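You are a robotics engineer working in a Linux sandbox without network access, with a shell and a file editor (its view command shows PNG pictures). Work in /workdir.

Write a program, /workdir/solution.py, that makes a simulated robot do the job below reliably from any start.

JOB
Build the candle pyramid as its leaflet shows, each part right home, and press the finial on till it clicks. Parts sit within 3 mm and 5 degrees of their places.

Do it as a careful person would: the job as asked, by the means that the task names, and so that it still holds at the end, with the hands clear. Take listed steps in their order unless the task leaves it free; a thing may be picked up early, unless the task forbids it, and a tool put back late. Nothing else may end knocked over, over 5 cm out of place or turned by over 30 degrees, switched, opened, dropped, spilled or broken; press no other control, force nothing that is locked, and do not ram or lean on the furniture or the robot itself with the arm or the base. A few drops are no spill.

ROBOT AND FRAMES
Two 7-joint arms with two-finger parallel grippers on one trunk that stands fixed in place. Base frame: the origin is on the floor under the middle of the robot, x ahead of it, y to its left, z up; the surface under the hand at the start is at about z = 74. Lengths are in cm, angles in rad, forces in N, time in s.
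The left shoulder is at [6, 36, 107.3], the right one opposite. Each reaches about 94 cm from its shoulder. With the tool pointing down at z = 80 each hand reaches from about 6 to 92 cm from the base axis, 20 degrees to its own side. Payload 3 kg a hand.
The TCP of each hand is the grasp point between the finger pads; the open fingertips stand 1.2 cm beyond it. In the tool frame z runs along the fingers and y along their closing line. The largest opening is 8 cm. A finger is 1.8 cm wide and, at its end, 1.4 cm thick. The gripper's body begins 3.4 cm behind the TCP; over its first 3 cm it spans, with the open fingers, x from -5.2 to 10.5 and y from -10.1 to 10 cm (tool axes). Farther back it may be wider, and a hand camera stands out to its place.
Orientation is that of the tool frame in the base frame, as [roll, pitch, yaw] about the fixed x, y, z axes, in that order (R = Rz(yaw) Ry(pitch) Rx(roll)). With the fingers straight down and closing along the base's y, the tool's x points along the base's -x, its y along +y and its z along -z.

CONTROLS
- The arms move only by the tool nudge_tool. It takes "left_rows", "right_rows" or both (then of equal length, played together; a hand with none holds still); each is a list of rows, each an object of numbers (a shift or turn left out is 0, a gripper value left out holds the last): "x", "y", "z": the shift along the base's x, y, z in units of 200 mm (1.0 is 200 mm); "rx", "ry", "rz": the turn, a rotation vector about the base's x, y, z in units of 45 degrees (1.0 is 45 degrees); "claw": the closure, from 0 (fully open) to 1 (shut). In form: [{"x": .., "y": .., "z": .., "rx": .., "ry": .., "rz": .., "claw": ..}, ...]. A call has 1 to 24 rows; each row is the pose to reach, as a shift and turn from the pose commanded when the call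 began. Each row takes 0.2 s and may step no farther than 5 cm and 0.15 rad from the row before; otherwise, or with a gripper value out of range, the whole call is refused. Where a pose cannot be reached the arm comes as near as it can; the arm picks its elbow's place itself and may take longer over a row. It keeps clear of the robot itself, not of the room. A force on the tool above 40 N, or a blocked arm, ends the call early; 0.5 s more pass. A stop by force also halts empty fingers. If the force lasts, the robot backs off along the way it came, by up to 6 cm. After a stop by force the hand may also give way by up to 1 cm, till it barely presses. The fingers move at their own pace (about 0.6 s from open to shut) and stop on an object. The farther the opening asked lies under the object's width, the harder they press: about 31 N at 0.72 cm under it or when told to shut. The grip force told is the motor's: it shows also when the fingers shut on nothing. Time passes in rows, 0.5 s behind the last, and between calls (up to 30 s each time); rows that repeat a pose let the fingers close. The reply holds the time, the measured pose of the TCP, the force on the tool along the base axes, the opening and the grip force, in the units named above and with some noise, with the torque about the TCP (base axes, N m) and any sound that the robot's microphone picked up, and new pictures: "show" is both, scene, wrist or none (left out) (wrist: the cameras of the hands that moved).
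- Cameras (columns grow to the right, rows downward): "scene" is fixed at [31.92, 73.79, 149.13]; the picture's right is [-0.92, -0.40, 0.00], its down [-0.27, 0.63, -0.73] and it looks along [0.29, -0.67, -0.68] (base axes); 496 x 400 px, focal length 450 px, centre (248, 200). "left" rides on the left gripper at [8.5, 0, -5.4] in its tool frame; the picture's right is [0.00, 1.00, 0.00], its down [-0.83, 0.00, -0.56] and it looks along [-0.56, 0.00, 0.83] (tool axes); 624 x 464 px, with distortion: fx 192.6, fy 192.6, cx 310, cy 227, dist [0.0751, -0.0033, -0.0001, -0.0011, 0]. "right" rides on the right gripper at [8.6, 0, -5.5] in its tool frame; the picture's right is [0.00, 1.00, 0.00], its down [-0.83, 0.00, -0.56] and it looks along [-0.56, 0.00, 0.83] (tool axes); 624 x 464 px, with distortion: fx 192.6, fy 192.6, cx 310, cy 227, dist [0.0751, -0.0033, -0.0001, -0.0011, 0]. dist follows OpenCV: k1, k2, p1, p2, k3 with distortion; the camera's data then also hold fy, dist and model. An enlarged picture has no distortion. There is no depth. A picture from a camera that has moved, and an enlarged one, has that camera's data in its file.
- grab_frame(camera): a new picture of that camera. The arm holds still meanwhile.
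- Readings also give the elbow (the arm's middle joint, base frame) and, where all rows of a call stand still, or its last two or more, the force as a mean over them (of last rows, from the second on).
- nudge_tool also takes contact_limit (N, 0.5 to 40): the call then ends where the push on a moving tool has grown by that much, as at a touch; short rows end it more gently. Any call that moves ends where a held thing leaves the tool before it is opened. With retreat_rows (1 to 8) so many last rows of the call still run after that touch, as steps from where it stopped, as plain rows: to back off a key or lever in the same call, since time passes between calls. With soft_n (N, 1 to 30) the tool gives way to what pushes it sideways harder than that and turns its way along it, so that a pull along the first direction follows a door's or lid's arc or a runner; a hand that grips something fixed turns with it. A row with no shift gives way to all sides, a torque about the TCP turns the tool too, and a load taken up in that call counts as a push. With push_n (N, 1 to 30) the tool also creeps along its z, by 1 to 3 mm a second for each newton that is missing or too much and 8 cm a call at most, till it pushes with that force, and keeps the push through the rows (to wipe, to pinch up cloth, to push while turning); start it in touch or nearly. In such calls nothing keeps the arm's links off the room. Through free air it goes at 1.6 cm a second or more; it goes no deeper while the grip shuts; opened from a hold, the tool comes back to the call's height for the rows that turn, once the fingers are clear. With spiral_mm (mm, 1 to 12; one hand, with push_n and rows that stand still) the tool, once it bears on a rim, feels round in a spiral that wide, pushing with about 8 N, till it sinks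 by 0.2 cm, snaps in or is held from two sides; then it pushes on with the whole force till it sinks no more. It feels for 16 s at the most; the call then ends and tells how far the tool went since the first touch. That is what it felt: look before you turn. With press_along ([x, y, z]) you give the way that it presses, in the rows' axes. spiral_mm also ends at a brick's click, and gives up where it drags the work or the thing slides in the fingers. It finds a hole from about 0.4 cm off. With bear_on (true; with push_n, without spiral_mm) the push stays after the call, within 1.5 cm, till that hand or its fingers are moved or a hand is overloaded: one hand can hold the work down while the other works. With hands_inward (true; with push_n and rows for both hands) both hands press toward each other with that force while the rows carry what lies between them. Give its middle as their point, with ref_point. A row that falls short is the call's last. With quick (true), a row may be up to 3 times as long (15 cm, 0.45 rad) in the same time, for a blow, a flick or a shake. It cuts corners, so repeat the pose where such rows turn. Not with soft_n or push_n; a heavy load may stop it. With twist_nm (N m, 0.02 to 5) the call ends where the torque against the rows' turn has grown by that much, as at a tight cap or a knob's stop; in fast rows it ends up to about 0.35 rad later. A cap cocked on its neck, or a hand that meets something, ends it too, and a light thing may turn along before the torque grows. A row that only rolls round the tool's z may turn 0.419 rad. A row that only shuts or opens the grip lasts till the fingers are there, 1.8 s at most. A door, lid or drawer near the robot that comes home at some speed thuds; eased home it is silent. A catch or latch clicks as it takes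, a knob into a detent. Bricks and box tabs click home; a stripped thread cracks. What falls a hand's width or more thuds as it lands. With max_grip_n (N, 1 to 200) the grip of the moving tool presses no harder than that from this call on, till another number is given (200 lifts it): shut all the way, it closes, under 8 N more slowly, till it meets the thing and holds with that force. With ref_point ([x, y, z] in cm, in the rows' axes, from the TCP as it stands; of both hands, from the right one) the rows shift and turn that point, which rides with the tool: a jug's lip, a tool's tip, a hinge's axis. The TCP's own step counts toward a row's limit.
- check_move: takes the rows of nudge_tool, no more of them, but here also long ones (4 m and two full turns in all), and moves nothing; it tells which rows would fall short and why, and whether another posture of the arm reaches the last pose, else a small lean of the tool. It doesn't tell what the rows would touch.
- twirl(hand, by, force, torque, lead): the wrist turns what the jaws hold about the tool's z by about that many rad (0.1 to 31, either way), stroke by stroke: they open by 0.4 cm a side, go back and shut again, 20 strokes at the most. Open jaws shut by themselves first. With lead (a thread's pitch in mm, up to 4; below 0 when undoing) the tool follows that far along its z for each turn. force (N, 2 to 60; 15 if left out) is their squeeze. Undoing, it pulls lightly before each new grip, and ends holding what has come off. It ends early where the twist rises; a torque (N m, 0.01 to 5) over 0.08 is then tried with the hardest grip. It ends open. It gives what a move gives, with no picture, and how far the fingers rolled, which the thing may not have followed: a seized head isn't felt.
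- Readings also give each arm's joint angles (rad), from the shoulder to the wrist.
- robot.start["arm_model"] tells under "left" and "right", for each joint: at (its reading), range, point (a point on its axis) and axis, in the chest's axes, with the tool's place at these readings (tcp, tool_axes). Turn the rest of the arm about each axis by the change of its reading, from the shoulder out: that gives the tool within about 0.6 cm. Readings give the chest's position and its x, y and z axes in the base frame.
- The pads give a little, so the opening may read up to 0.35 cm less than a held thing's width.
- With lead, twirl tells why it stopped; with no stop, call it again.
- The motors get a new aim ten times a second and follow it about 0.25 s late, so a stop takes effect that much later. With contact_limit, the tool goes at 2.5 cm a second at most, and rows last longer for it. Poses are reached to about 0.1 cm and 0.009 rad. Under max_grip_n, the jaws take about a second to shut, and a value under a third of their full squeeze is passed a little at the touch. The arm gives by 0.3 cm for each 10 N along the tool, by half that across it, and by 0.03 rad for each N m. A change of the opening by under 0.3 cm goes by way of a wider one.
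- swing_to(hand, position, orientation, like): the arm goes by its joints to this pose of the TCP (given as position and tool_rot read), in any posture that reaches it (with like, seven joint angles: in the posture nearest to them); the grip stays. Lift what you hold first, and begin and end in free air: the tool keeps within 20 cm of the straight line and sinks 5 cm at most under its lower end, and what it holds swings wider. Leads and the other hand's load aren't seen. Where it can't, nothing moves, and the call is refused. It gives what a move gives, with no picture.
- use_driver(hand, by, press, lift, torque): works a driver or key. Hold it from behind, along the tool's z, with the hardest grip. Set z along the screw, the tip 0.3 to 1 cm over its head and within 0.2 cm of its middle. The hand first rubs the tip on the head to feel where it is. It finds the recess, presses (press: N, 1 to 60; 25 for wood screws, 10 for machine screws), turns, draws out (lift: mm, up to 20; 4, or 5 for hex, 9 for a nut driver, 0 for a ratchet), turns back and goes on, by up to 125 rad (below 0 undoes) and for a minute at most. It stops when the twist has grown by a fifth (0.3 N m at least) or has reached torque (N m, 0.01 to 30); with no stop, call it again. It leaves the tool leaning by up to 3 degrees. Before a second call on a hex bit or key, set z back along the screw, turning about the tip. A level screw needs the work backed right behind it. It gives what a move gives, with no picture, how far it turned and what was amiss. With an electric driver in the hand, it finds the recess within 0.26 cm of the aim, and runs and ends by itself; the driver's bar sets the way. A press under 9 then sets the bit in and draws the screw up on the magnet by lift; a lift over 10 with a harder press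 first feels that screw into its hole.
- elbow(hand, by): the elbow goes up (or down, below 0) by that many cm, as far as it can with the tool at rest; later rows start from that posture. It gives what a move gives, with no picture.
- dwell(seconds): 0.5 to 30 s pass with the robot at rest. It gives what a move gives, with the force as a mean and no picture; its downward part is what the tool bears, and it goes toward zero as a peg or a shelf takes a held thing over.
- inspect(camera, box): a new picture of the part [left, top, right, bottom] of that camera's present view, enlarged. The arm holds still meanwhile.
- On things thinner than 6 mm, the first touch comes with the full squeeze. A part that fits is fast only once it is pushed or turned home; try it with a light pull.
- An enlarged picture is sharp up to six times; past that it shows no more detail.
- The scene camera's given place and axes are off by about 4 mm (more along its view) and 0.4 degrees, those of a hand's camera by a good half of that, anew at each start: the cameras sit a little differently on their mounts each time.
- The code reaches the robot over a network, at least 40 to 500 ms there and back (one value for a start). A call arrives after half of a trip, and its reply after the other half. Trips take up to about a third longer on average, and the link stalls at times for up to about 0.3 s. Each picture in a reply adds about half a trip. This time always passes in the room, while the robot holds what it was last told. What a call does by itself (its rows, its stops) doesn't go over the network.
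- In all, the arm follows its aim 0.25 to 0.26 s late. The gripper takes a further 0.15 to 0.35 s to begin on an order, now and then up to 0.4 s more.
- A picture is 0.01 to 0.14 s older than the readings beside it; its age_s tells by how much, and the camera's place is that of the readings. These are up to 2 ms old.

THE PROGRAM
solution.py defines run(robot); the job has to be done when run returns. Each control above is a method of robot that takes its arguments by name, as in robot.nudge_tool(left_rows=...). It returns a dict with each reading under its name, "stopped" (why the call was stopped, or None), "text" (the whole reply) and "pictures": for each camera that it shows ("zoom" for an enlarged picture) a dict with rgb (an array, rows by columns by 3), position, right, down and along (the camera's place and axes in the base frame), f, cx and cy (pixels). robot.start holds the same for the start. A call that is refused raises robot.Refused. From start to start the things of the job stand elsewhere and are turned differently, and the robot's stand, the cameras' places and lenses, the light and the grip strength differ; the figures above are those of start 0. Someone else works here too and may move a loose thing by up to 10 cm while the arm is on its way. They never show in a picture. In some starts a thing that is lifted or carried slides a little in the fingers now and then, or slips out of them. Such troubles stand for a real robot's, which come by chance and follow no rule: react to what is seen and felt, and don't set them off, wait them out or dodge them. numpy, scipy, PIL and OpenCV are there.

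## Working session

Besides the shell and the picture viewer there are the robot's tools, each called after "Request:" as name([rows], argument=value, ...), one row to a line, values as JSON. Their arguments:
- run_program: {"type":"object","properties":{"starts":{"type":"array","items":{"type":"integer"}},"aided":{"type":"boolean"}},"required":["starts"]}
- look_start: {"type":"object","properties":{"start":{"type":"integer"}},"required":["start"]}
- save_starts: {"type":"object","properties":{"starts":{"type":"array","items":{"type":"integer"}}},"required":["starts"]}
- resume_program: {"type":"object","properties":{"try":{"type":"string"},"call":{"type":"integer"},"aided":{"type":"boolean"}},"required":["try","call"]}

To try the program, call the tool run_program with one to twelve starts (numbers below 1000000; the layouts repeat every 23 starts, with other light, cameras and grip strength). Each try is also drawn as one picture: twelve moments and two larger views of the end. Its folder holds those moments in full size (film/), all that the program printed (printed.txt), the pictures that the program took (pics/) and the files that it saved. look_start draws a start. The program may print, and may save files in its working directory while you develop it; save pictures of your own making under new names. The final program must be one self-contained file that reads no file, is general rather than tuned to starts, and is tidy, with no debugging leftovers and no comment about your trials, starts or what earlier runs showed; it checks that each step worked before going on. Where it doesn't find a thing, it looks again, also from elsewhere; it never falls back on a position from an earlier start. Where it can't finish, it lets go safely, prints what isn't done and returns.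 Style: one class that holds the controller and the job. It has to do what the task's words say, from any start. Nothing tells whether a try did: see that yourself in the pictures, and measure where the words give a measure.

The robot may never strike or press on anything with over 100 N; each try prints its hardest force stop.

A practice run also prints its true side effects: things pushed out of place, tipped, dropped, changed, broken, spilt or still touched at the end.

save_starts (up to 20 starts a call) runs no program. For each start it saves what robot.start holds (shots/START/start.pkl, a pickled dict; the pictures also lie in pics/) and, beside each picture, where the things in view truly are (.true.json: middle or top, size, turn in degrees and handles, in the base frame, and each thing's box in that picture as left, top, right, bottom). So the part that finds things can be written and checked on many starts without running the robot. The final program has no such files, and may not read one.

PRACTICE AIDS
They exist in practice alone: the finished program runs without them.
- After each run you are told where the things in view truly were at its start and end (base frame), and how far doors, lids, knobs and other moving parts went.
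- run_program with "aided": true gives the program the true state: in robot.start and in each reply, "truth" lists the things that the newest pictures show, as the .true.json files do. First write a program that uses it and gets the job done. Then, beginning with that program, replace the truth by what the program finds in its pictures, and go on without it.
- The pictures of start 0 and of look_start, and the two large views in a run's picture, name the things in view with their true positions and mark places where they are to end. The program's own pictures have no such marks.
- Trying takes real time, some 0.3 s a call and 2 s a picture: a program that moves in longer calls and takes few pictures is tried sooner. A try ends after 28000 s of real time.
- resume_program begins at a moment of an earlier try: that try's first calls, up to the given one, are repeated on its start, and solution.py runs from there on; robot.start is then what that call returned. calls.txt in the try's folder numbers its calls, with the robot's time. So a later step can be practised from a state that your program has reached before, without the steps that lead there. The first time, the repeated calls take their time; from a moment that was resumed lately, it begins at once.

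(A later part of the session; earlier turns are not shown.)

```bash
cd /workdir; for k in 5 6 7 8 9 10 11; do cp runs/019_start$k/lay1.pkl dev/lay$k.pkl; done; cat runs/019_start5/posture.txt; echo; cat /tmp/tail_post.py
```

```text
now 70.7 [ 55.1 -13.5  92. ] [-0.37  0.21  0.7   2.39  1.51  0.57 -2.34] [ 0.33  0.16 -0.02  2.39  1.59  0.69 -2.34] []
go 74.1 [ 69.9  -9.9 106. ] [ 0.24  0.46  0.18  1.46 -0.08  1.23  0.44] [ 0.36  0.46  0.03  1.46 -0.01  1.23  0.4 ] []
elbow 75.3 [ 69.9 -10.  106. ] [ 0.24  0.46  0.18  1.46 -0.08  1.23  0.44] [ 0.36  0.46  0.03  1.46 -0.01  1.23  0.4 ] ['right hand out of reach, approached as far as the arm can: row 1']
go 78.5 [ 46.  -41.9 106. ] [-0.06 -0.43 -0.08  2.55 -0.04  1.02 -0.11] [-0.1  -0.43 -0.04  2.54 -0.02  1.02 -0.13] []
elbow 79.7 [ 46.  -41.9 106. ] [-0.06 -0.43 -0.08  2.54 -0.04  1.02 -0.11] [-0.1  -0.43 -0.04  2.54 -0.03  1.02 -0.12] ['right hand out of reach, approached as far as the arm can: row 1']
go 82.9 [ 75.  -14.9 106. ] [ 0.2   0.58  0.13  1.27 -0.08  1.29  0.33] [ 0.28  0.58  0.02  1.27 -0.01  1.29  0.3 ] []
elbow 84.1 [ 75.  -14.9 106. ] [ 0.2   0.58  0.13  1.28 -0.08  1.29  0.33] [ 0.28  0.57  0.02  1.28 -0.01  1.29  0.3 ] ['right hand out of reach, approached as far as the arm can: row 1']
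elbow 86.1 [ 75.  -14.9 106. ] [-0.28  0.75  0.89  1.26 -0.57  1.38  0.56] [ 0.28  0.57  0.02  1.28 -0.01  1.29  0.3 ] []
elbow 88.0 [ 75.  -14.9 106. ] [ 0.12  0.58  0.24  1.28 -0.14  1.29  0.36] [ 0.28  0.57  0.02  1.28 -0.01  1.29  0.3 ] ['right hand out of reach, approached as far as the arm can: row 1']
go 90.8 [ 53.8 -40.2 106. ] [-0.18 -0.19  0.08  2.31  0.03  1.02 -0.11] [-0.05 -0.19 -0.04  2.31 -0.    1.02 -0.09] []
go 93.5 [ 50.2  -9.9 106.1] [ 0.09 -0.1   0.44  2.2   0.04  1.04  0.5 ] [ 0.47 -0.09  0.06  2.2   0.    1.04  0.54] []
go 95.5 [ 70. -10. 106.] [ 0.1   0.48  0.36  1.47 -0.17  1.23  0.48] [ 0.36  0.46  0.03  1.46 -0.01  1.22  0.4 ] []
go 98.1 [ 74.9 -40.  105.8] [-0.23  0.46  0.21  1.47 -0.1   1.22 -0.  ] [-0.04  0.46 -0.03  1.47  0.02  1.22 -0.07] []
go 100.6 [ 50.1 -40.1 106. ] [-0.28 -0.31  0.18  2.43  0.06  1.01 -0.14] [-0.05 -0.3  -0.04  2.43 -0.02  1.01 -0.08] []
elbow 101.7 [ 50.1 -40.1 106. ] [-0.28 -0.3   0.18  2.43  0.06  1.02 -0.14] [-0.05 -0.3  -0.04  2.43 -0.02  1.02 -0.08] ['right hand out of reach, approached as far as the arm can: row 1']
go 104.3 [ 49.9 -10.  105.9] [-0.08 -0.12  0.6   2.22  0.07  1.03  0.48] [ 0.47 -0.1   0.06  2.22  0.    1.03  0.53] []
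go 106.4 [ 70. -10. 106.] [-0.    0.5   0.5   1.46 -0.24  1.24  0.52] [ 0.36  0.46  0.03  1.46 -0.01  1.23  0.39] []
swing 108.2 [ 70.1 -10.  106. ] [ 0.36  0.46  0.04  1.46 -0.01  1.23  0.39] [ 0.36  0.46  0.03  1.45 -0.01  1.23  0.39] []
go 111.5 [ 45.9 -42.1 106.1] [ 0.06 -0.44 -0.2   2.54 -0.1   1.03 -0.08] [-0.1  -0.43 -0.05  2.54 -0.02  1.03 -0.14] []
swing 112.8 [ 45.9 -42.1 106.1] [-0.08 -0.43 -0.07  2.54 -0.04  1.03 -0.12] [-0.1  -0.43 -0.05  2.54 -0.02  1.03 -0.13] []
swing 115.6 [ 70.1 -10.  106.1] [ 0.34  0.46  0.05  1.46 -0.02  1.23 -0.6 ] [ 0.36  0.46  0.03  1.45 -0.02  1.23 -0.6 ] []



import pickle
def run(robot):
    b=Builder(robot); b.survey()
    pickle.dump(dict(things=[(t.kind.name,t.place) for t in b.things],clutter=b.clutter,table=b.table),open('lay1.pkl','wb'))
    print('missing',[k.name for k in (BASE,VANE_TRAY,CANDLE_TRAY,LEAFLET,*STEPS) if b.missing(k)])
    if abs(robot.start['left_position'][0]*100%7)>=0:
        out=open('posture.txt','w'); a=b.arms[1]; b.park(b.arms[0])
        def show(tag,r=None): print(tag,r and r['t'],np.round(a.tool[:3,3],1),np.round(a.joints,2),np.round(solve_arm(a,a.tool[None])[0][0],2),r and [l[:150] for l in r['text'].split('\n') if l.strip() and not l.startswith(('left_','right_','chest','t:','left joints','right joints'))],file=out,flush=True)
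        def go(x,y,z,yaw=0): show('go',b.nudge(a,paced(np.array([a.tool,pointing((x,y,z),yaw)]),3.5)))
        def up(by=30):
            try: show('elbow',b.read(robot.elbow(hand='right',by=by)))
            except robot.Refused as e: print('refused',e,file=out)
        def swing(T=None):
            T=a.reading if T is None else T
            try: show('swing',b.read(robot.swing_to(hand='right',position=T[:3,3].tolist(),orientation=Rotation.from_matrix(T[:3,:3]).as_euler('xyz').tolist(),like=solve_arm(a,T[None])[0][0].tolist())))
            except robot.Refused as e: print('refused',e,file=out)
        show('now',b.stay(a,1)); go(70,-10,106); up(); go(46,-42,106); up(); go(75,-15,106); up(); up(-3); up(); go(54,-40,106); go(50,-10,106); go(70,-10,106); go(75,-40,106); go(50,-40,106); up(); go(50,-10,106); go(70,-10,106); swing(); go(46,-42,106); swing(); swing(pointing((70,-10,106),1))
```

```bash
cd /workdir; cat src/00_head.py src/10_geometry.py src/20_parts.py src/25_maps.py
```

```text
"""Builds the candle pyramid in the order of its leaflet."""
import itertools
from types import SimpleNamespace as Record

import cv2
import numpy as np
from scipy.spatial import ConvexHull
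from scipy.spatial.transform import Rotation, Slerp

# ---------------------------------------------------------------- poses and solids (cm, rad)
UP = np.array([0.0, 0.0, 1.0])


def pose(position=(0, 0, 0), turn=(0, 0, 0)):
    """4x4 pose from a position and a rotation vector."""
    result = np.eye(4)
    result[:3, :3] = cv2.Rodrigues(np.array(turn, float))[0]
    result[:3, 3] = position
    return result


def spin(angle):
    return pose(turn=(0, 0, angle))


def inverse(place):
    result = np.eye(4)
    result[:3, :3] = place[:3, :3].T
    result[:3, 3] = -place[:3, 3] @ place[:3, :3]
    return result


def moved(place, points):
    return points @ place[:3, :3].T + place[:3, 3]


def turn_of(place):
    return Rotation.from_matrix(place[..., :3, :3]).as_rotvec()


def shifted(place, shift=(0, 0, 0), turn=(0, 0, 0)):
    """The pose shifted, and turned about its own origin, along the outer axes."""
    result = pose(turn=turn) @ place
    result[:3, 3] = place[:3, 3] + shift
    return result


def raised(place, height):
    return shifted(place, height * UP)


def length(vectors):
    return np.sqrt(np.square(vectors).sum(-1))


def unit(vectors):
    vectors = np.asarray(vectors, float)
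    return vectors / np.maximum(length(vectors), 1e-9)[..., None]


def angle_between(a, b):
    return np.arccos(np.clip((unit(a) * unit(b)).sum(-1), -1, 1))


def turn_between(a, b):
    """The angles by which two poses, or two stacks of poses, are turned against each other."""
    return np.arccos(np.clip(((a[..., :3, :3] * b[..., :3, :3]).sum((-2, -1)) - 1) / 2, -1, 1))


def wrapped(angle, period=2 * np.pi):
    return (angle + period / 2) % period - period / 2


def heading(place):
    return np.arctan2(place[1, 0], place[0, 0])


def levelled(place, direction=UP):
    """The pose turned by the least amount that lays its z axis along the direction."""
    axis = place[:3, 2]
    return shifted(place, turn=unit(np.cross(axis, direction)) * angle_between(axis, direction))


def polar(radius, angles, height=0.0):
    return np.stack(np.broadcast_arrays(radius * np.cos(angles), radius * np.sin(angles), height), -1)


def circle(radius, corners=24):
    return polar(radius, np.arange(corners) * 2 * np.pi / corners)[:, :2]


def rectangle(x0, x1, y0, y1):
    return [(x0, y0), (x1, y0), (x1, y1), (x0, y1)]


def fractions(span, step):
    count = max(1, int(span / step + 0.537))
    return (np.arange(count) + 0.5) / count


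def distance_table(outline):
    """Signed distance to a polygon on a grid, as (table, origin, cell)."""
    cell = max(0.04, np.ptp(outline, axis=0).max() / 160)
    origin = outline.min(0) - 1.5
    shape = ((outline.max(0) + 1.5 - origin) / cell).astype(int) + 1
    grid = origin + cell * np.moveaxis(np.indices(shape), 0, -1)
    nearest, inside = np.full(shape, np.inf), np.zeros(shape, bool)
    for a, b in zip(outline, np.roll(outline, -1, 0)):
        side, offset = b - a, grid - a
        along = np.clip(offset @ side / max(side @ side, 1e-12), 0, 1)
        nearest = np.minimum(nearest, length(offset - along[..., None] * side))
        left = side[0] * offset[..., 1] - side[1] * offset[..., 0] > 0
        inside ^= ((a[1] <= grid[..., 1]) != (b[1] <= grid[..., 1])) & (left == (side[1] > 0))
    return np.where(inside, -nearest, nearest).astype(np.float32), origin, cell


def make_solid(edges, faces, outline, low, high, lathed, material, place, hollow):
    """edges: rows of point, tangent, two face normals and crease (1 convex, -1 concave, 0 smooth)."""
    def stacked(groups):
        return np.concatenate([np.stack(np.broadcast_arrays(*group), -2).reshape(-1, len(group), 3)
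                               for group in groups]) @ place[:3, :3].T

    crease = np.concatenate([np.full(np.prod(np.broadcast(*e[:4]).shape) // 3, e[4]) for e in edges])
    edges, faces = stacked([e[:4] for e in edges]), stacked(faces)
    edges[:, 0] += place[:3, 3]
    faces[:, 0] += place[:3, 3]
    return Record(edges=edges, crease=crease, faces=faces, outline=outline, table=None, low=np.array(low),
                  high=np.array(high), lathed=lathed, material=material, local=inverse(place), hollow=hollow,
                  corners=edges[ConvexHull(edges[:, 0]).vertices, 0])


def crease_of(side, following):
    if angle_between(side, following) < 0.45:
        return 0
    return 1 if side[0] * following[1] - side[1] * following[0] > 0 else -1


def lathe(material, profile, place=np.eye(4), step=0.2):
    """Solid of revolution about z; the profile runs in (radius, height) from the underside to the top."""
    profile = np.array(profile, float)
    sides = unit(np.diff(profile, axis=0))
    edges, faces = [], []
    for i, (a, b) in enumerate(zip(profile, profile[1:])):
        out, rise = sides[i][1], -sides[i][0]
        if i > 0 and a[0] > 0.05:
            ring = 2 * np.pi * fractions(max(6.3 * a[0], 20 * step), step)
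            edges.append((polar(a[0], ring, a[1]), polar(1, ring + np.pi / 2), polar(out, ring, rise),
                          polar(sides[i - 1][1], ring, -sides[i - 1][0]), crease_of(sides[i - 1], sides[i])))
        if abs(out) > 0.1:
            ring, half = 2 * np.pi * fractions(48, 1), np.pi / 48
            line = a + fractions(length(b - a), step)[:, None] * (b - a)
            edges.append((polar(line[:, :1], ring, line[:, 1:]), polar(sides[i][0], ring, sides[i][1]),
                          polar(out, ring - half, rise), polar(out, ring + half, rise), 0))
        for radius, height in a + fractions(length(b - a), 1.6 * step)[:, None] * (b - a):
            ring = 2 * np.pi * fractions(6.3 * radius, 1.6 * step)
            faces.append((polar(radius, ring, height), polar(out, ring, rise)))
    radius, heights = profile[:, 0].max(), profile[:, 1]
    outline = np.vstack([profile, profile[::-1] * [-1, 1]])
    return make_solid(edges, faces, outline, (-radius, -radius, heights.min()), (radius, radius, heights.max()),
                      True, material, place, False)


def prism(material, outline, bottom, top, place=np.eye(4), step=0.2, hollow=False):
    """A counter-clockwise outline drawn out along z; a hollow one only adds the rims of a hole."""
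    outline = np.array(outline, float)
    corners = np.c_[outline, np.zeros(len(outline))]
    sides = np.roll(corners, -1, 0) - corners
    normals = np.cross(unit(sides), UP) * (-1 if hollow else 1)
    heights = (bottom + fractions(top - bottom, step) * (top - bottom))[:, None] * UP
    edges, faces = [], []
    for i, (corner, side, normal) in enumerate(zip(corners, sides, normals)):
        line = corner + fractions(length(side), step)[:, None] * side
        edges += [(line + top * UP, unit(side), normal, UP, 1), (line + bottom * UP, unit(side), normal, -UP, 1)]
        if not hollow:
            edges.append((corner + heights, UP, normal, normals[i - 1], crease_of(sides[i - 1], side)))
            faces.append((line[::2, None] + heights[::2], normal))
    low, high = outline.min(0), outline.max(0)
    grid = np.array(list(itertools.product(*(a + fractions(b - a, 1.6 * step) * (b - a) for a, b in zip(low, high)))))
    grid = grid[[cv2.pointPolygonTest(outline.astype(np.float32), tuple(p), False) > 0 for p in grid]]
    faces += [(np.c_[grid, np.full(len(grid), z)], way * UP) for z, way in ((top, 1), (bottom, -1))]
    return make_solid(edges, faces, outline, (*low, bottom), (*high, top), False, material, place, hollow)


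def block(material, x, y, z, place=np.eye(4), step=0.2):
    return prism(material, rectangle(*x, *y), *z, place, step)


def solid_distance(solid, points):
    """Signed distance of points, given in the solid's own axes."""
    if solid.table is None:
        solid.table = distance_table(solid.outline)
    table, origin, cell = solid.table
    x, y, z = points[..., 0], points[..., 1], points[..., 2]
    u, v = (np.hypot(x, y), z) if solid.lathed else (x, y)
    u, v = (u - origin[0]) / cell + 0.5, (v - origin[1]) / cell + 0.5
    i, j = np.clip(u, 0, table.shape[0] - 1), np.clip(v, 0, table.shape[1] - 1)
    flat = table[i.astype(int), j.astype(int)] + cell * np.maximum(np.abs(u - i), np.abs(v - j))
    if solid.lathed:
        return flat
    axial = np.maximum(solid.low[2] - z, z - solid.high[2])
    return np.where((flat > 0) & (axial > 0), np.hypot(flat, axial), np.maximum(flat, axial))


def shape_distance(shape, points):
    return np.min([solid_distance(s, moved(s.local, points)) for s in shape.solids], 0)


def make_shape(*solids):
    """Unites solids, leaving out the edges and faces that lie within another of them."""
    shape = Record(solids=[s for s in solids if not s.hollow])
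    holes = [s for s in solids if s.hollow]

    def outside(others, points):
        return np.all([np.ones(len(points), bool)] + [solid_distance(o, moved(o.local, points)) > 0 for o in others], 0)

    def rest(solid):
        return [] if solid.hollow else [o for o in shape.solids if o is not solid]

    kept = np.concatenate([outside(rest(s), s.edges[:, 0] - 0.06 * unit(s.edges[:, 2] + s.edges[:, 3])) for s in solids])
    shape.edges = np.concatenate([s.edges for s in solids])[kept]
    shape.crease = np.concatenate([s.crease for s in solids])[kept]
    kept = np.concatenate([outside(rest(s), s.faces[:, 0] + 0.05 * s.faces[:, 1])
                           & outside(holes, s.faces[:, 0] - 0.05 * s.faces[:, 1]) for s in shape.solids])
    shape.faces = np.concatenate([s.faces for s in shape.solids])[kept]
    shape.materials = np.concatenate([np.full(len(s.faces), s.material) for s in shape.solids])[kept]
    points = shape.edges[:, 0]
    shape.hull = points[ConvexHull(points).vertices]
    shape.middle = (points.min(0) + points.max(0)) / 2
    shape.radius = length(points - shape.middle).max()
    return shape


def hidden(points, eye, bodies):
    """Which points one of the bodies, each a (shape, pose), hides from the eye."""
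    result = np.zeros(len(points), bool)
    rays = eye - points
    reach = length(rays)
    rays = rays / reach[:, None]
    for shape, place in bodies:
        offset = moved(place, shape.middle) - points
        along = np.clip((offset * rays).sum(1), 0, reach)
        passing = np.flatnonzero((length(offset - along[:, None] * rays) < shape.radius) & ~result)
        for solid in shape.solids if len(passing) else ():
            local = solid.local @ inverse(place)
            start, way = moved(local, points[passing]), rays[passing] @ local[:3, :3].T + 1e-9
            ends = np.stack([(solid.low - start) / way, (solid.high - start) / way])
            enter, leave = np.maximum(ends.min(0).max(1), 0.05), np.minimum(ends.max(0).min(1), reach[passing] - 2.5)
            hit = np.flatnonzero(enter < leave)
            if len(hit):
                steps = enter[hit, None] + (leave - enter)[hit, None] * fractions(14, 1)
                depth = solid_distance(solid, start[hit, None] + steps[..., None] * way[hit, None]).min(1)
                result[passing[hit[depth < -0.035]]] = True
    return result


def outline_points(shape, place, eye, others=(), most=500):
    """Indices of the edge samples that show as lines from the eye."""
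    sight = moved(inverse(place), eye) - shape.edges[:, 0]
    a, b = ((sight * shape.edges[:, k]).sum(1) > 0 for k in (2, 3))
    index = np.flatnonzero(np.where(a & b, shape.crease != 0, (a ^ b) & (shape.crease >= 0)))
    if len(index) > most:
        index = index[np.linspace(0, len(index) - 1, most).astype(int)]
    return index[~hidden(moved(place, shape.edges[index, 0]), eye, [(shape, place), *others])]


# ---------------------------------------------------------------- the things of the job
PALE, OAK, WALNUT, CHERRY, RED, FIR, BRASS, WHITE, FELT, TABLE, PAPER, STEEL = range(12)
ACROSS_X = pose(turn=np.full(3, 2 * np.pi / 3 / np.sqrt(3)))    # draws a (y, z) outline out along x
ACROSS_Y = pose(turn=(np.pi / 2, 0, 0))                         # draws an (x, z) outline out along y
BASE_TOP, DISC_TOP, SHAFT_TOP, HUB_TOP, TRAY_TOP = 2.19, 0.77, 14.08, 1.8, 0.9
CUPS = [(x, y, BASE_TOP) for x in (-5.53, 5.53) for y in (-6.59, 6.59)]
PEGS = [spin(k * 2 * np.pi / 3) @ pose((4, 0, DISC_TOP)) for k in range(3)]
SOCKETS = [spin(k * np.pi / 3) @ pose((2, 0, HUB_TOP)) for k in range(6)]
SQUARE = np.array(rectangle(-0.36, 0.36, -0.36, 0.36))


def turned(material, *profile, place=np.eye(4), step=0.2):
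    """A lathed solid with flat ends, from its profile as radius, height, radius, height, ..."""
    corners = np.reshape(profile, (-1, 2))
    return lathe(material, np.vstack([corners[0] * (0, 1), corners, corners[-1] * (0, 1)]), place, step)


def bore(radius, bottom, top, x=0.0):
    return prism(WALNUT, circle(radius, 12), bottom, top, pose((x, 0, 0)), hollow=True)


def base_shape():
    angles = np.arange(96) * np.pi / 48
    rim = polar(10.3 + 0.55 * np.abs(np.cos(8 * angles)), angles)[:, :2]
    cups = [turned(BRASS, 1.48, 0, 1.48, .17, .93, .17, .93, 1.45, .98, 1.45, .98, 1.6, .725, 1.6, .725, .2,
                   place=pose(cup)) for cup in CUPS]
    return make_shape(prism(WALNUT, rim, 0, .72, step=.35), turned(WALNUT, 10.3, .7, 10.3, BASE_TOP, step=.35), *cups,
                      turned(BRASS, 1.2, 0, 1.2, .19, .39, .19, .39, 2.88, .29, 2.98, place=pose((0, 0, BASE_TOP))),
                      bore(.52, .8, BASE_TOP, -7.8), bore(.52, .8, BASE_TOP, 7.8))


def turntable_shape():
    return make_shape(turned(PALE, 5.79, 0, 5.79, DISC_TOP, step=.25),
                      turned(PALE, 1.29, DISC_TOP, 1.1, 1.12, 1.1, 3.39, .6, 4, .6, SHAFT_TOP),
                      turned(BRASS, .328, SHAFT_TOP, .328, 16.89, .25, 16.97), bore(.43, 0, 3),
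                      *[turned(PALE, .3, 0, .3, 1.04, .22, 1.12, place=peg) for peg in PEGS])


def pillar_shape():
    half = np.reshape([.38, 0, .484, .12, .484, 1.34, .885, 1.34, .885, 2.15, .57, 2.43, .85, 2.79, .6, 3.25, .85, 5,
                       .896, 6.845], (-1, 2))
    return make_shape(turned(CHERRY, *half, *(half[-2::-1] * (1, -1) + (0, 13.69))))


def bar_shape():
    end, middle = polar(1.6, np.linspace(-2.29, 2.29, 17)) + (7.81, 0, 0), polar(1.8, np.linspace(.73, 2.41, 8))
    half = np.vstack([end, middle])[:, :2]
    return make_shape(prism(WALNUT, np.vstack([half, -half]), 0, 1.38),
                      bore(.553, 0, 1.38, -7.81), bore(.7, 0, 1.38), bore(.553, 0, 1.38, 7.81))


def vane_shape():
    half = np.reshape([3.2, .55, 7.37, 2, 8.4, 2.18, 9.05, 2.01, 9.66, 1.69, 10.24, .98], (-1, 2))
    blade = np.vstack([half * (1, -1), (10.47, 0), half[::-1]])
    return make_shape(block(PALE, (-.54, 3.27), (-.58, .58), (0, 1.15), step=.15),
                      block(PALE, (-.33, .33), (-.33, .33), (-1.29, .05), step=.12),
                      prism(PALE, blade, -.115, .115, pose((0, 0, .57), (np.pi / 6, 0, 0))))


def tray_shape(*racks):
    return make_shape(block(FELT, (-16, 16), (-12.5, 12.5), (0, TRAY_TOP), step=.45),
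                      *[block(OAK, x, y, (TRAY_TOP - .05, top), step=.3) for x, y, top in racks])


def make_kind(name, shape, period, mark, material, rests=(), count=1):
    """period: the turn about z after which it looks the same (0 if round); mark: a point within its main
    material; rests: the (roll, pitch) in degrees in which it can lie, apart from upright."""
    rests = [pose(turn=Rotation.from_euler('xy', rest, degrees=True).as_rotvec()) for rest in [(0, 0), *rests]]
    return Record(name=name, shape=shape, period=period, mark=np.array(mark, float), material=material, rests=rests,
                  count=count, key=None, tray=None, slots=[], carrier=None)


def detail(shape, inside):
    """The part of a shape whose points pass a test."""
    edges, faces = inside(shape.edges[:, 0]), inside(shape.faces[:, 0])
    return Record(edges=shape.edges[edges], crease=shape.crease[edges], faces=shape.faces[faces],
                  materials=shape.materials[faces], middle=shape.middle, radius=shape.radius)


BASE = make_kind('base', base_shape(), np.pi, (3.5, 0, BASE_TOP), WALNUT)
TURNTABLE = make_kind('turntable', turntable_shape(), 2 * np.pi / 3, (-3, 0, DISC_TOP), PALE, [(0, 108)])
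TREE = make_kind('fir tree', make_shape(
    turned(PALE, 1.1, 0, 1.1, 1.58), bore(.35, 0, 1),
    turned(FIR, 1.49, 1.58, .7, 2.88, 1.195, 2.88, .5, 4.18, .84, 4.18, .04, 5.99)), 0, (0, 0, 2.6), FIR,
    [(0, 103)])
TOADSTOOL = make_kind('toadstool', make_shape(
    turned(WHITE, 1.1, 0, 1.1, 1.42, .95, 1.45, .72, 3.08), bore(.35, 0, 1),
    turned(RED, 1.445, 3.08, 1.39, 3.56, 1.14, 4.05, .85, 4.3, .45, 4.5)), 0, (0, 0, 3.6), RED, [(0, 84)])
ACORN = make_kind('acorn', make_shape(
    turned(WALNUT, 1.1, 0, 1.1, 1.38, .72, 1.4, 1.38, 2.16, 1.37, 2.82), bore(.35, 0, 1),
    turned(CHERRY, 1.22, 2.82, 1.23, 3.89, .785, 4.56, .1, 5.25)), 0, (0, 0, 3.7), CHERRY, [(0, 91)])
CANDLE = make_kind('candle', make_shape(turned(RED, .6, 0, .694, .09, .694, 5.75, .15, 6.5)), 0, (0, 0, 3), RED,
                   [(0, 90)], 4)
PILLAR = make_kind('pillar', pillar_shape(), 0, (0, 0, 6.85), CHERRY, [(0, 90)], 2)
BAR = make_kind('bridge bar', bar_shape(), np.pi, (3.5, 0, .7), WALNUT, [(90, 0)])
HUB = make_kind('hub', make_shape(
    turned(CHERRY, 2.895, 0, 2.895, HUB_TOP), bore(.374, 0, HUB_TOP),
    *[prism(CHERRY, SQUARE, -1.4, 0, socket, .12, hollow=True) for socket in SOCKETS]), np.pi / 3, (0, 0, .9), CHERRY,
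    [(0, 90), (0, 180)])
VANE = make_kind('vane', vane_shape(), 2 * np.pi, (7.6, 0, .57), PALE, [(-37, 8), (-80, -6), (155, 4), (102, -6)], 6)
FINIAL = make_kind('finial', make_shape(
    turned(WALNUT, 1.1, 0, 1.09, .43, .8, .7, 1.11, 1.5, 1.08, 2.41, .68, 2.88, .18, 3.41), bore(.39, 0, 1)), 0,
    (0, 0, 1.7), WALNUT, [(0, 90)])
CANDLE_TRAY = make_kind('candle tray', tray_shape(((10.5, 13.5), (-11, 11), 2.4), ((-3, 7.5), (-9.5, -6.5), 2.4)),
                        2 * np.pi, (0, 0, TRAY_TOP), FELT)
VANE_TRAY = make_kind('vane tray', tray_shape(((-15, 15), (8.8, 11.2), 2.72)), 2 * np.pi, (0, 0, TRAY_TOP), FELT)
LEAFLET = make_kind('leaflet', make_shape(
    prism(PAPER, [(0, 0), (19.8, 0), (12.5, 27.3), (-.2, .5)], -21, 21, ACROSS_Y, .6)), 2 * np.pi, (1, 0, 4), PAPER)

# What tells how a thing is turned, and where the racks hold parts.
TURNTABLE.key = detail(TURNTABLE.shape, lambda p: (np.abs(length(p[:, :2]) - 4) < .4) & (p[:, 2] > DISC_TOP / 2))
HUB.key = detail(HUB.shape, lambda p: (np.abs(length(p[:, :2]) - 2) < .6) & (p[:, 2] > HUB_TOP / 2))
for tray in CANDLE_TRAY, VANE_TRAY:
    tray.key = detail(tray.shape, lambda p: p[:, 2] > TRAY_TOP + .3)
CANDLE.tray, CANDLE.slots = CANDLE_TRAY, [pose((12, 5.5 * k - 8.25, TRAY_TOP)) for k in range(4)]
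PILLAR.tray, PILLAR.slots = CANDLE_TRAY, [pose((x, -8, 1.05)) for x in (-.45, 5.55)]
VANE.tray = VANE_TRAY
VANE.slots = [pose((5.2 * k - 13, 10, 2.74), (0, 0, -np.pi / 2)) @ pose(turn=(0, .05, 0)) for k in range(6)]


# ---------------------------------------------------------------- height maps of the table
TABLE_HEIGHT = 74.0
MAP_ORIGIN, MAP_CELL, MAP_SHAPE = np.array([20.0, -75.0]), 0.25, (400, 640)
MAP_SPOTS = (MAP_ORIGIN + MAP_CELL * np.moveaxis(np.indices(MAP_SHAPE), 0, -1)).astype(np.float32)


def cells_of(points):
    return tuple(np.clip((points[..., k] - MAP_ORIGIN[k]) / MAP_CELL + 0.5, 0, MAP_SHAPE[k] - 1).astype(np.int32)
                 for k in (0, 1))


def height_at(heights, points):
    return heights[cells_of(points)]


def disc(radius):
    span = np.arange(-int(radius / MAP_CELL + 0.5), int(radius / MAP_CELL + 0.5) + 1) * MAP_CELL
    return np.uint8(np.hypot(span, span[:, None]) <= radius + MAP_CELL / 2)


def height_map(bodies, ground, ceiling=np.inf):
    """The top of the bodies over each cell, leaving out the solids that reach above the ceiling."""
    heights = np.full(MAP_SHAPE, -np.inf, np.float32)
    for shape, place in bodies:
        for solid in shape.solids:
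            points = moved(place, np.vstack([solid.faces[:, 0], solid.edges[:, 0]]))
            if points[:, 2].max() < ceiling:
                np.maximum.at(heights, cells_of(points), points[:, 2])
    return np.maximum(cv2.morphologyEx(np.maximum(heights, 0), cv2.MORPH_CLOSE, np.ones((5, 5))), ground)
```

```bash
cd /workdir; cat src/30_edges.py src/40_search.py
```

```text
# ---------------------------------------------------------------- fitting a shape to pictures
def pixels_of(view, points):
    """Image coordinates and depths of points in a view."""
    local = (points - view.place[:3, 3]) @ view.place[:3, :3]
    depth = np.maximum(local[..., 2], 0.5)
    return view.f * local[..., :2] / depth[..., None] + view.centre, depth


def in_picture(view, pixels, border=2):
    return np.all((pixels >= border) & (pixels <= np.array(view.image.shape[1::-1]) - 1 - border), -1)


def sampled(image, pixels):
    flat = pixels.reshape(-1, pixels.shape[-2], 2).astype(np.float32)
    values = cv2.remap(image, flat, None, cv2.INTER_LINEAR, borderMode=cv2.BORDER_REPLICATE)
    return values.reshape(pixels.shape[:-1] + image.shape[2:])


def edge_matches(view, shape, place, index, reach):
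    """The strongest picture edges within reach (cm) across each of the shape's edge samples."""
    points = moved(place, shape.edges[index, 0])
    pixels, depth = pixels_of(view, points)
    along = pixels_of(view, points + 0.01 * shape.edges[index, 1] @ place[:3, :3].T)[0] - pixels
    good = in_picture(view, pixels, 4) & (length(along) * depth / view.f > 0.0025)
    if good.sum() < 6:
        return None
    points, pixels, along, cell = points[good], pixels[good], unit(along[good]), depth[good] / view.f
    across = along[:, ::-1] * [-1, 1]
    stride = max(1.0, reach / np.median(cell) / 24)
    count = int(reach / np.median(cell) / stride) + 4
    offsets = np.arange(-count, count + 1) * stride
    line = pixels[:, None] + offsets[:, None] * across[:, None]
    tones = np.mean([sampled(view.image, line + k * 1.5 * along[:, None]) for k in (-1, 0, 1)], 0)
    slope = length(tones[:, 2:] - tones[:, :-2])
    before, peak, after = slope[:, :-2], slope[:, 1:-1], slope[:, 2:]
    strength = peak / (tones[:, 2:-2].mean(-1) + 40) * ((peak > before) & (peak >= after))
    found = offsets[2:-2] + stride * 0.5 * (before - after) / np.minimum(before + after - 2 * peak, -1e-6)
    best = np.argsort(-strength, 1)[:, :5]
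    strength, found = np.take_along_axis(strength, best, 1), np.take_along_axis(found, best, 1)
    normals = np.c_[across, -((pixels - view.centre) * across).sum(1) / view.f] @ view.place[:3, :3].T
    return Record(points=points, normals=normals, offsets=found * cell[:, None], cell=cell, index=index[good],
                  weights=strength ** 2 / (strength ** 2 + 0.09 ** 2))


def nearest_edges(matches, expected, spread):
    """Soft choice of each sample's edge around the expected offset, as (offset, weight)."""
    spread = np.maximum(spread, 0.7 * matches.cell)
    likely = matches.weights * np.exp(-0.5 * ((matches.offsets - expected[:, None]) / spread[:, None]) ** 2)
    sharp = likely ** 2
    offset = (sharp * matches.offsets).sum(1) / np.maximum(sharp.sum(1), 1e-12)
    return offset, likely.max(1) ** 2 / (likely.max(1) + 0.1) / (spread / 0.02) ** 2


def joined(records):
    return Record(**{key: np.concatenate([vars(r)[key] for r in records]) for key in vars(records[0])})


def pose_rates(matches, origin):
    """How each sample moves across its edge when the shape shifts, or turns about the origin."""
    return np.c_[matches.normals, np.cross(matches.points - origin, matches.normals)]


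def solve_matches(matches, rates, stiffness, drift, first, last):
    """The step that best lays the samples on their edges, held back by a prior."""
    step = np.zeros(rates.shape[1])
    for spread in np.geomspace(first, last, 6):
        offset, weight = nearest_edges(matches, rates @ step, spread)
        weighted = rates.T * weight / 0.06 ** 2
        firmness = weighted @ rates + stiffness
        step = np.linalg.solve(firmness, weighted @ offset - stiffness @ drift)
    return step, firmness


def fit_shape(shape, start, views, others, reach, spreads, about=None):
    """Refines a pose on the views' edges. spreads: how far it may shift along and turn about the axes of a
    pose, by default those of the base frame through its middle."""
    first = middle = pose(moved(start, shape.middle)) if about is None else about
    basis, centring = np.kron(np.eye(2), first[:3, :3]), inverse(start) @ first
    stiffness = basis @ np.diag(1 / np.square(spreads)) @ basis.T
    place, fine = start, False
    for attempt in itertools.count():
        if attempt == 0 or fine:
            shown = [outline_points(shape, place, v.place[:3, 3], [*others, *v.hands]) for v in views]
        found = [edge_matches(v, shape, place, index, reach) for v, index in zip(views, shown)]
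        if not any(found):
            return Record(place=start, quality=0.0, qualities=[0.0] * len(views), doubt=np.inf)
        matches = joined([m for m in found if m])
        rates = pose_rates(matches, middle[:3, 3])
        drift = np.r_[middle[:3, 3] - first[:3, 3], turn_of(middle @ inverse(first))]
        step, firmness = solve_matches(matches, rates, stiffness, drift, reach / 2, max(reach / 6, 0.015))
        origin, middle = middle[:3, 3], shifted(middle, step[:3], step[3:])
        place = middle @ inverse(centring)
        if fine:
            break
        fine, reach = reach < 0.2, reach / 1.8

    def quality(m):
        miss = np.abs(m.offsets - (pose_rates(m, origin) @ step)[:, None])
        return (m.weights * np.exp(-0.5 * (miss / np.maximum(0.035, 0.9 * m.cell[:, None])) ** 2)).max(1).mean()

    return Record(place=place, quality=quality(matches), qualities=[quality(m) if m else 0.0 for m in found],
                  doubt=np.sqrt(np.linalg.eigvalsh(np.linalg.inv(firmness)[:3, :3]).max()), found=found)


def calibrate(arms, views, base):
    """Finds from the base's edges how the cameras sit on the hands and how the arms lie to each other; updates
    the arms and the views, and returns the base's pose."""
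    stiffness = np.diag(1 / np.square([2, 2, .2, .003, .003, .1, *[.25, .25, .5, .005, .005, .005] * 2, .06, .06, .06]))
    total = np.r_[np.zeros(6), np.ravel([(a.correction[:3, 3], turn_of(a.correction)) for a in arms]), arms[1].shift]
    for reach in 1, .7, .5, .3, .2, .12, .1:
        found, rates = [], []
        for view in views:
            eye, k = view.place[:3, 3], view.arm is arms[1]
            matches = edge_matches(view, BASE.shape, base, outline_points(BASE.shape, base, eye, view.hands), reach)
            if matches:
                camera = -pose_rates(matches, eye) @ np.kron(np.eye(2), view.place[:3, :3])
                rates.append(np.c_[pose_rates(matches, base[:3, 3]), camera * (1 - k), camera * k, -matches.normals * k])
                found.append(matches)
        step, _ = solve_matches(joined(found), np.vstack(rates), stiffness, total, reach / 2, max(reach / 6, 0.015))
        total, base = total + step, shifted(base, step[:3], step[3:6])
        arms[0].correction, arms[1].correction = (pose(*values) for values in total[6:18].reshape(2, 2, 3))
        arms[1].shift = total[18:]
        for view in views:
            view.place = shifted(view.given @ view.arm.correction, view.arm.shift)
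    for arm in arms:
        own = [view for view in views if view.arm is arm]
        rates = np.vstack([np.c_[view.reading[:3, :3], np.eye(3)] for view in own] + [0.1 * np.eye(6)[3:]])
        offsets = np.ravel([view.given[:3, 3] - view.reading[:3, 3] for view in own] + [np.zeros(3)])
        arm.bias = np.linalg.lstsq(rates, offsets, rcond=None)[0][3:]
    return base


# ---------------------------------------------------------------- finding a thing in pictures
# Each material's log tones against those of the table top: three means, then three spreads.
TONES = np.array([[.31, -.11, .25, .05, .07, .35], [.44, -.31, -.05, .05, .06, .35], [.47, -.07, -.50, .08, .06, .35],
                  [.69, -.33, -.35, .08, .07, .35], [1.1, .00, -.85, .20, .08, .35], [-.32, -.30, -.45, .10, .08, .35],
                  [.50, -.85, -.25, .09, .22, .50], [.26, .03, .05, .04, .04, .35], [.17, .15, .00, .04, .04, .30],
                  [.00, .00, -.05, .04, .04, .30], [.22, .06, .40, .04, .04, .25]])
TONE_LOW, TONE_CELL, TONE_BINS = np.array([-.6, -1.4, -2.2]), np.array([.032, .032, .22]), (64, 58, 16)
HEADINGS = 8


def affinity_table():
    """For each material and colour code, how well the colour suits it compared with the best material."""
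    tones = TONE_LOW + TONE_CELL * (np.indices(TONE_BINS).reshape(3, -1).T + 0.5)
    density = np.array([(1 + np.square((tones - t[:3]) / t[3:]).sum(1) / 5) ** -4 for t in TONES])
    return np.sqrt(density / np.maximum(density.max(0), 0.03)).astype(np.float32)


AFFINITY = affinity_table()


def log_tones(rgb):
    """Red and blue against green, and green itself, as logarithms."""
    red, green, blue = np.moveaxis(np.log(np.asarray(rgb, np.float32) + 6), -1, 0)
    return np.stack([red - green, blue - green, green], -1)


def table_tone(views):
    """The tone of the green table top, as the commonest greenish one."""
    tones = np.concatenate([log_tones(v.image[::4, ::4]).reshape(-1, 3) for v in views])
    tone = np.median(tones[np.argsort(tones[:, 0])[:len(tones) // 6]], 0)
    for _ in range(3):
        tone = np.median(tones[length(tones[:, :2] - tone[:2]) < 0.08], 0)
    return tone


def colour_codes(view):
    if view.codes is None:
        cells = ((log_tones(view.image) - view.arm.tone - TONE_LOW) / TONE_CELL).astype(np.int32)
        view.codes = np.ravel_multi_index(tuple(np.moveaxis(cells, -1, 0)), TONE_BINS, 'clip').astype(np.uint16)
    return view.codes


def ridge_maps(view):
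    """For each heading of an edge's normal, the distance to the nearest such edge in quarter pixels."""
    if view.ridges is None:
        tones = np.log(np.float32(view.image) + 25)
        gx, gy = (cv2.Sobel(tones, cv2.CV_32F, dx, 1 - dx) / 8 for dx in (1, 0))
        xx, xy, yy = (gx * gx).sum(-1), (gx * gy).sum(-1), (gy * gy).sum(-1)
        angle, slope = 0.5 * np.arctan2(2 * xy, xx - yy), 4000 * np.sqrt(xx + yy)
        ridges = cv2.Canny(np.int16(slope * np.cos(angle)), np.int16(slope * np.sin(angle)), 90, 170, L2gradient=True)
        masks = [(ridges == 0) | (np.abs(wrapped(angle - k * np.pi / HEADINGS, np.pi)) > 0.34) for k in range(HEADINGS)]
        view.ridges = np.uint8([np.minimum(4 * cv2.distanceTransform(np.uint8(m), cv2.DIST_L2, 3), 255) for m in masks])
    return view.ridges


def painted(view, bodies):
    """An image in which each pixel has a bit set for each material of the bodies that lies in its line of sight."""
    layers = {}
    for shape, place in bodies:
        for solid in shape.solids:
            pixels, depth = pixels_of(view, moved(place, solid.corners))
            if np.sum(depth > 1) > 2:
                hull = cv2.convexHull(np.int32(np.clip(pixels[depth > 1], -3000, 3000)))
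                layer = layers.setdefault(solid.material, np.zeros(view.image.shape[:2], np.uint8))
                cv2.fillConvexPoly(layer, hull, 1)
    return sum((np.uint16(cv2.dilate(layer, np.ones((3, 3)))) << material for material, layer in layers.items()),
               np.zeros(view.image.shape[:2], np.uint16))


def mark_known(views, bodies):
    """Notes in the views which pixels the known bodies claim, and which are clear of the hands."""
    for view in views:
        view.claimed = painted(view, [*bodies, *view.hands])
        view.clear = view.claimed >> STEEL == 0
        view.clear[[0, -1]] = view.clear[:, [0, -1]] = False


def few(count, most):
    return np.random.default_rng(0).permutation(count)[:most]


def read_pixels(view, local):
    """Row, column and whether it is seen, for points in the camera's axes."""
    pixels = view.f * local[..., :2] / np.maximum(local[..., 2:], 0.5) + view.centre + 0.5
    column, row = (np.clip(pixels[..., k], 0, view.image.shape[1 - k] - 1).astype(np.int32) for k in (0, 1))
    return row, column, view.clear[row, column]


def colour_evidence(view, material, row, column):
    """A colour that a known thing accounts for counts for less."""
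    return AFFINITY[material, colour_codes(view)[row, column]] * (1 - 0.5 * (view.claimed[row, column] >> material & 1))


def likeness(shape, poses, views, blur=None, samples=40):
    """How well the views show the shape at each pose: by its colours and, given a blur (cm), its edges too."""
    index = few(len(shape.faces), samples)
    faces, materials = shape.faces[index].astype(np.float32), shape.materials[index]
    index = few(len(shape.edges), 700)
    edges, crease = shape.edges[index].astype(np.float32), shape.crease[index]
    sums = np.zeros((4, len(poses)))
    for view in views:
        local = (inverse(view.place) @ poses).astype(np.float32)
        middle = local[:, :3, :3] @ shape.middle + local[:, :3, 3]
        near = np.flatnonzero(in_picture(view, view.f * middle[:, :2] / np.maximum(middle[:, 2:], 0.5) + view.centre,
                                         -0.5 * view.f * shape.radius / np.maximum(middle[:, 2:], 5)))
        turns, shifts = local[near, :3, :3].transpose(0, 2, 1), local[near, :3, 3]
        eyes = -np.einsum('nij,nj->ni', turns, shifts)

        def facing(samples, k):
            return eyes @ samples[:, k].T - (samples[:, 0] * samples[:, k]).sum(1)

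        row, column, seen = read_pixels(view, faces[:, 0] @ turns + shifts[:, None])
        weight = seen * np.maximum(facing(faces, 1), 0) / length(eyes)[:, None]
        sums[:2, near] += (weight * colour_evidence(view, materials, row, column)).sum(1), weight.sum(1)
        if blur:
            a, b = facing(edges, 2) > 0, facing(edges, 3) > 0
            n, k = np.nonzero(np.where(a & b, crease != 0, (a ^ b) & (crease >= 0)))
            points, along = (edges[k, :2] @ turns[n]).transpose(1, 0, 2)
            points = points + shifts[n]
            along = along[:, :2] * points[:, 2:] - points[:, :2] * along[:, 2:]
            way = np.rint(np.arctan2(along[:, 0], -along[:, 1]) * HEADINGS / np.pi).astype(int) % HEADINGS
            row, column, seen = read_pixels(view, points)
            miss = ridge_maps(view)[way, row, column] * points[:, 2] / (4 * view.f * blur)
            weight = seen * np.where(a & b, 0.4, 1.0)[n, k]
            sums[2:, near] += np.bincount(n, weight / (1 + miss ** 2), len(near)), np.bincount(n, weight, len(near))
    colour = sums[0] / (sums[1] + samples / 25)
    return colour * (sums[2] / (sums[3] + 8) if blur else 1)


def settled(shape, poses, floor):
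    """The poses, each raised or lowered till the shape rests on the floor map."""
    points = np.vstack([shape.hull[few(len(shape.hull), 90)], shape.edges[few(len(shape.edges), 40), 0]])
    points = points @ poses[:, :3, :3].transpose(0, 2, 1) + poses[:, None, :3, 3]
    poses = poses.copy()
    poses[:, 2, 3] += (height_at(floor, points) - points[..., 2]).max(1)
    return poses


def jiggled(shape, poses, spread, spin_spread, count, random):
    """For each pose, itself and count - 1 others near it."""
    turns = random.normal(size=(len(poses), count, 3)) * spread / shape.radius
    turns[..., :2] *= random.random((len(poses), count, 1)) < 0.5
    own = random.normal(size=(len(poses), count, 1)) * spin_spread * UP
    shifts = random.normal(size=turns.shape) * spread * 0.7
    turns[:, 0] = own[:, 0] = shifts[:, 0] = 0
    result = np.repeat(poses, count, 0)
    middles = result[:, :3, :3] @ shape.middle + result[:, :3, 3] + shifts.reshape(-1, 3)
    outer, inner = (Rotation.from_rotvec(t.reshape(-1, 3)).as_matrix() for t in (turns, own))
    result[:, :3, :3] = outer @ result[:, :3, :3] @ inner
    result[:, :3, 3] = middles - result[:, :3, :3] @ shape.middle
    return result


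def distinct(kind, poses, scores, count):
    """Indices of the best poses that differ in place or, for up to three at a place, in attitude."""
    marks, chosen = poses[:, :3, :3] @ kind.mark + poses[:, :3, 3], []
    axes = poses[:, :3, 2] if kind.period < 3 else poses[:, :3, :3].reshape(-1, 9) / 1.4
    for i in np.argsort(-scores):
        close = [j for j in chosen if length(marks[i] - marks[j]) < 0.6 * kind.shape.radius]
        if len(close) < 3 and all(length(axes[i] - axes[j]) > 0.45 for j in close):
            chosen.append(i)
        if len(chosen) == count:
            break
    return chosen


def polished(kind, poses, views, spread, floor=None):
    """The poses after a random search near each, on the floor map if there is one; the best first."""
    random = np.random.default_rng(0)
    for spread in np.geomspace(spread, 0.12, 9):
        poses = jiggled(kind.shape, poses, spread, 0.6 * spread * kind.period * (kind.period < 3.2), 28, random)
        poses = poses if floor is None else settled(kind.shape, poses, floor)
        scores = likeness(kind.shape, poses, views, max(spread, 0.18), 70).reshape(-1, 28)
        poses = poses[28 * np.arange(len(scores)) + scores.argmax(1)]
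    return [poses[i] for i in distinct(kind, poses, scores.max(1), len(poses))]


def guesses(kind, views, floor, area, count):
    """Likely poses of a kind of thing that rests on the floor map within the area's cells, best first."""
    shape, stride = kind.shape, max(2, int(kind.shape.radius / 2.5))
    spots = MAP_ORIGIN + MAP_CELL * stride * np.argwhere(area[::stride, ::stride])
    seeds, scores = [], []
    for rest in kind.rests:
        period = kind.period if abs(rest[2, 2]) > 0.99 and kind.period < 4 else 2 * np.pi
        attitudes = np.array([spin(2 * np.pi * k / 20) @ rest for k in range(max(1, round(20 * period / 2 / np.pi)))])
        attitudes[:, :3, 3] = -attitudes[:, :3, :3] @ kind.mark
        marks = np.c_[spots, height_at(floor, spots) - moved(attitudes[0], shape.hull)[:, 2].min()]
        sums = np.zeros((2, len(marks)))
        for view in views:
            row, column, seen = read_pixels(view, moved(inverse(view.place), marks))
            sums += seen * colour_evidence(view, kind.material, row, column), seen
        likely = sums[0] / (sums[1] + 0.2)
        marks = marks[np.argsort(-likely)[:min(900, np.sum(likely > 0.3))]]
        poses = np.tile(attitudes, (len(marks), 1, 1, 1))
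        poses[..., :3, 3] += marks[:, None]
        score = likeness(shape, poses.reshape(-1, 4, 4), views).reshape(poses.shape[:2])
        best = np.arange(len(marks))[:, None], np.argsort(-score, 1)[:, :2]
        seeds += list(poses[best].reshape(-1, 4, 4))
        scores += list(score[best].ravel())
    if not seeds:
        return []
    poses = np.array(seeds)[np.argsort(scores)[-1500:]]
    spread = 0.25 + 0.07 * shape.radius
    poses = poses[distinct(kind, poses, likeness(shape, poses, views, spread), count)]
    return polished(kind, poses, views, 1.3 * spread, floor)[:count]


def colour_match(shape, place, views, others):
    """The share of the shape's visible faces that has the right colour."""
    index = few(len(shape.faces), 240)
    points, normals = moved(place, shape.faces[index, 0]), shape.faces[index, 1] @ place[:3, :3].T
    sums = np.array([0, 2.0])
    for view in views:
        eye = view.place[:3, 3]
        row, column, _ = read_pixels(view, moved(inverse(view.place), points))
        weight = np.maximum((unit(eye - points) * normals).sum(1), 0) * in_picture(view, pixels_of(view, points)[0])
        weight[weight > 0] *= ~hidden(points[weight > 0], eye, [(shape, place), *others, *view.hands])
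        sums += weight @ AFFINITY[shape.materials[index], colour_codes(view)[row, column]], weight.sum()
    return sums[0] / sums[1]


def judged_fit(shape, start, views, others, spreads, about=None, reach=0.5):
    """A fit in the views that show the shape best, with a score from its edges and its colours."""
    points = moved(start, shape.hull[few(len(shape.hull), 12)])
    worth = [np.mean(in_picture(v, pixels) * v.f / depth) for v in views for pixels, depth in [pixels_of(v, points)]]
    views = [views[k] for k in np.argsort(worth)[::-1][:5] if worth[k] > 0]
    fit = fit_shape(shape, start, views, others, reach, spreads, about)
    fit.score = fit.quality * colour_match(shape, fit.place, views, others)
    return fit


def shares(views, points, *materials):
    """For each material, the share of the views that show it at the points."""
    sums = np.zeros((len(materials) + 1, *points.shape[:-1]), np.float32)
    for view in views:
        row, column, seen = read_pixels(view, moved(np.float32(inverse(view.place)), points))
        codes = colour_codes(view)[row, column]
        sums += [seen * (AFFINITY[material, codes] > 0.7) for material in materials] + [seen]
    return sums[:-1] / np.maximum(sums[-1], 1)


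def map_points(height):
    return np.dstack([MAP_SPOTS, np.full(MAP_SHAPE, height, np.float32)])


def patches(mask, radius, least):
    """The cells, as (column, row), of each patch of a mask that is that wide and has that many cells."""
    _, labels, stats, _ = cv2.connectedComponentsWithStats(cv2.morphologyEx(np.uint8(mask), cv2.MORPH_OPEN, disc(radius)))
    return [cv2.findNonZero(np.uint8(labels == k)) for k in 1 + np.flatnonzero(stats[1:, cv2.CC_STAT_AREA] >= least)]


def table_cells(views, ground):
    """The cells within the outline of the green table top."""
    green = patches(shares(views, map_points(ground), TABLE)[0] > 0.45, 0.75, 500)
    if not green:
        raise RuntimeError('the table is not in sight')
    return cv2.fillConvexPoly(np.zeros(MAP_SHAPE, np.uint8), cv2.convexHull(np.vstack(green)), 1) > 0


def tray_guesses(kind, views, ground, table):
    """Poses of a tray on the patches of felt, the best first."""
    poses = []
    for cells in patches(table & (shares(views, map_points(ground + TRAY_TOP), FELT)[0] > 0.3), 0.5, 3000):
        corners = MAP_ORIGIN + MAP_CELL * cv2.boxPoints(cv2.minAreaRect(cells))[:, ::-1]
        for k in range(4):
            x, y = corners[k - 1] - corners[k], corners[k - 3] - corners[k]
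            for along, across in (x, y), (y, x):
                middle = corners[k] + 16 * unit(along) + 12.5 * unit(across)
                poses += [pose((*middle, ground), (0, 0, np.arctan2(*way[::-1]))) for way in (along, -along)]
    if not poses:
        return []
    scores = likeness(kind.key, np.array(poses), views, samples=200) * likeness(kind.shape, np.array(poses), views, 0.5)
    return [poses[k] for k in np.argsort(-scores)[:3]]


def clutter_map(views, ground, table):
    """The heights of the things on the table that nothing known accounts for, carved by the sight of bare table."""
    cells = np.argwhere(cv2.erode(np.uint8(table), disc(2))[::2, ::2]) * 2
    heights = np.full(MAP_SHAPE, ground, np.float32)
    for height in ground + np.arange(0.6, 12):
        points = np.c_[MAP_SPOTS[tuple(cells.T)], np.full(len(cells), height)]
        bare, strange = np.zeros((2, len(cells)), int)
        for view in views:
            row, column, seen = read_pixels(view, moved(inverse(view.place), points))
            plain = AFFINITY[[[TABLE], [FELT]], colour_codes(view)[row, column]].max(0) > 0.5
            bare += seen & plain
            strange += seen * ~plain * np.where(view.claimed[row, column] & ~np.uint16(1 << FELT), -1, 2)
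        cells = cells[(bare == 0) & (strange > 0)]
        heights[tuple(cells.T)] = height + 0.7
    return cv2.morphologyEx(cv2.dilate(heights, np.ones((2, 2))), cv2.MORPH_OPEN, np.ones((5, 5)))
```

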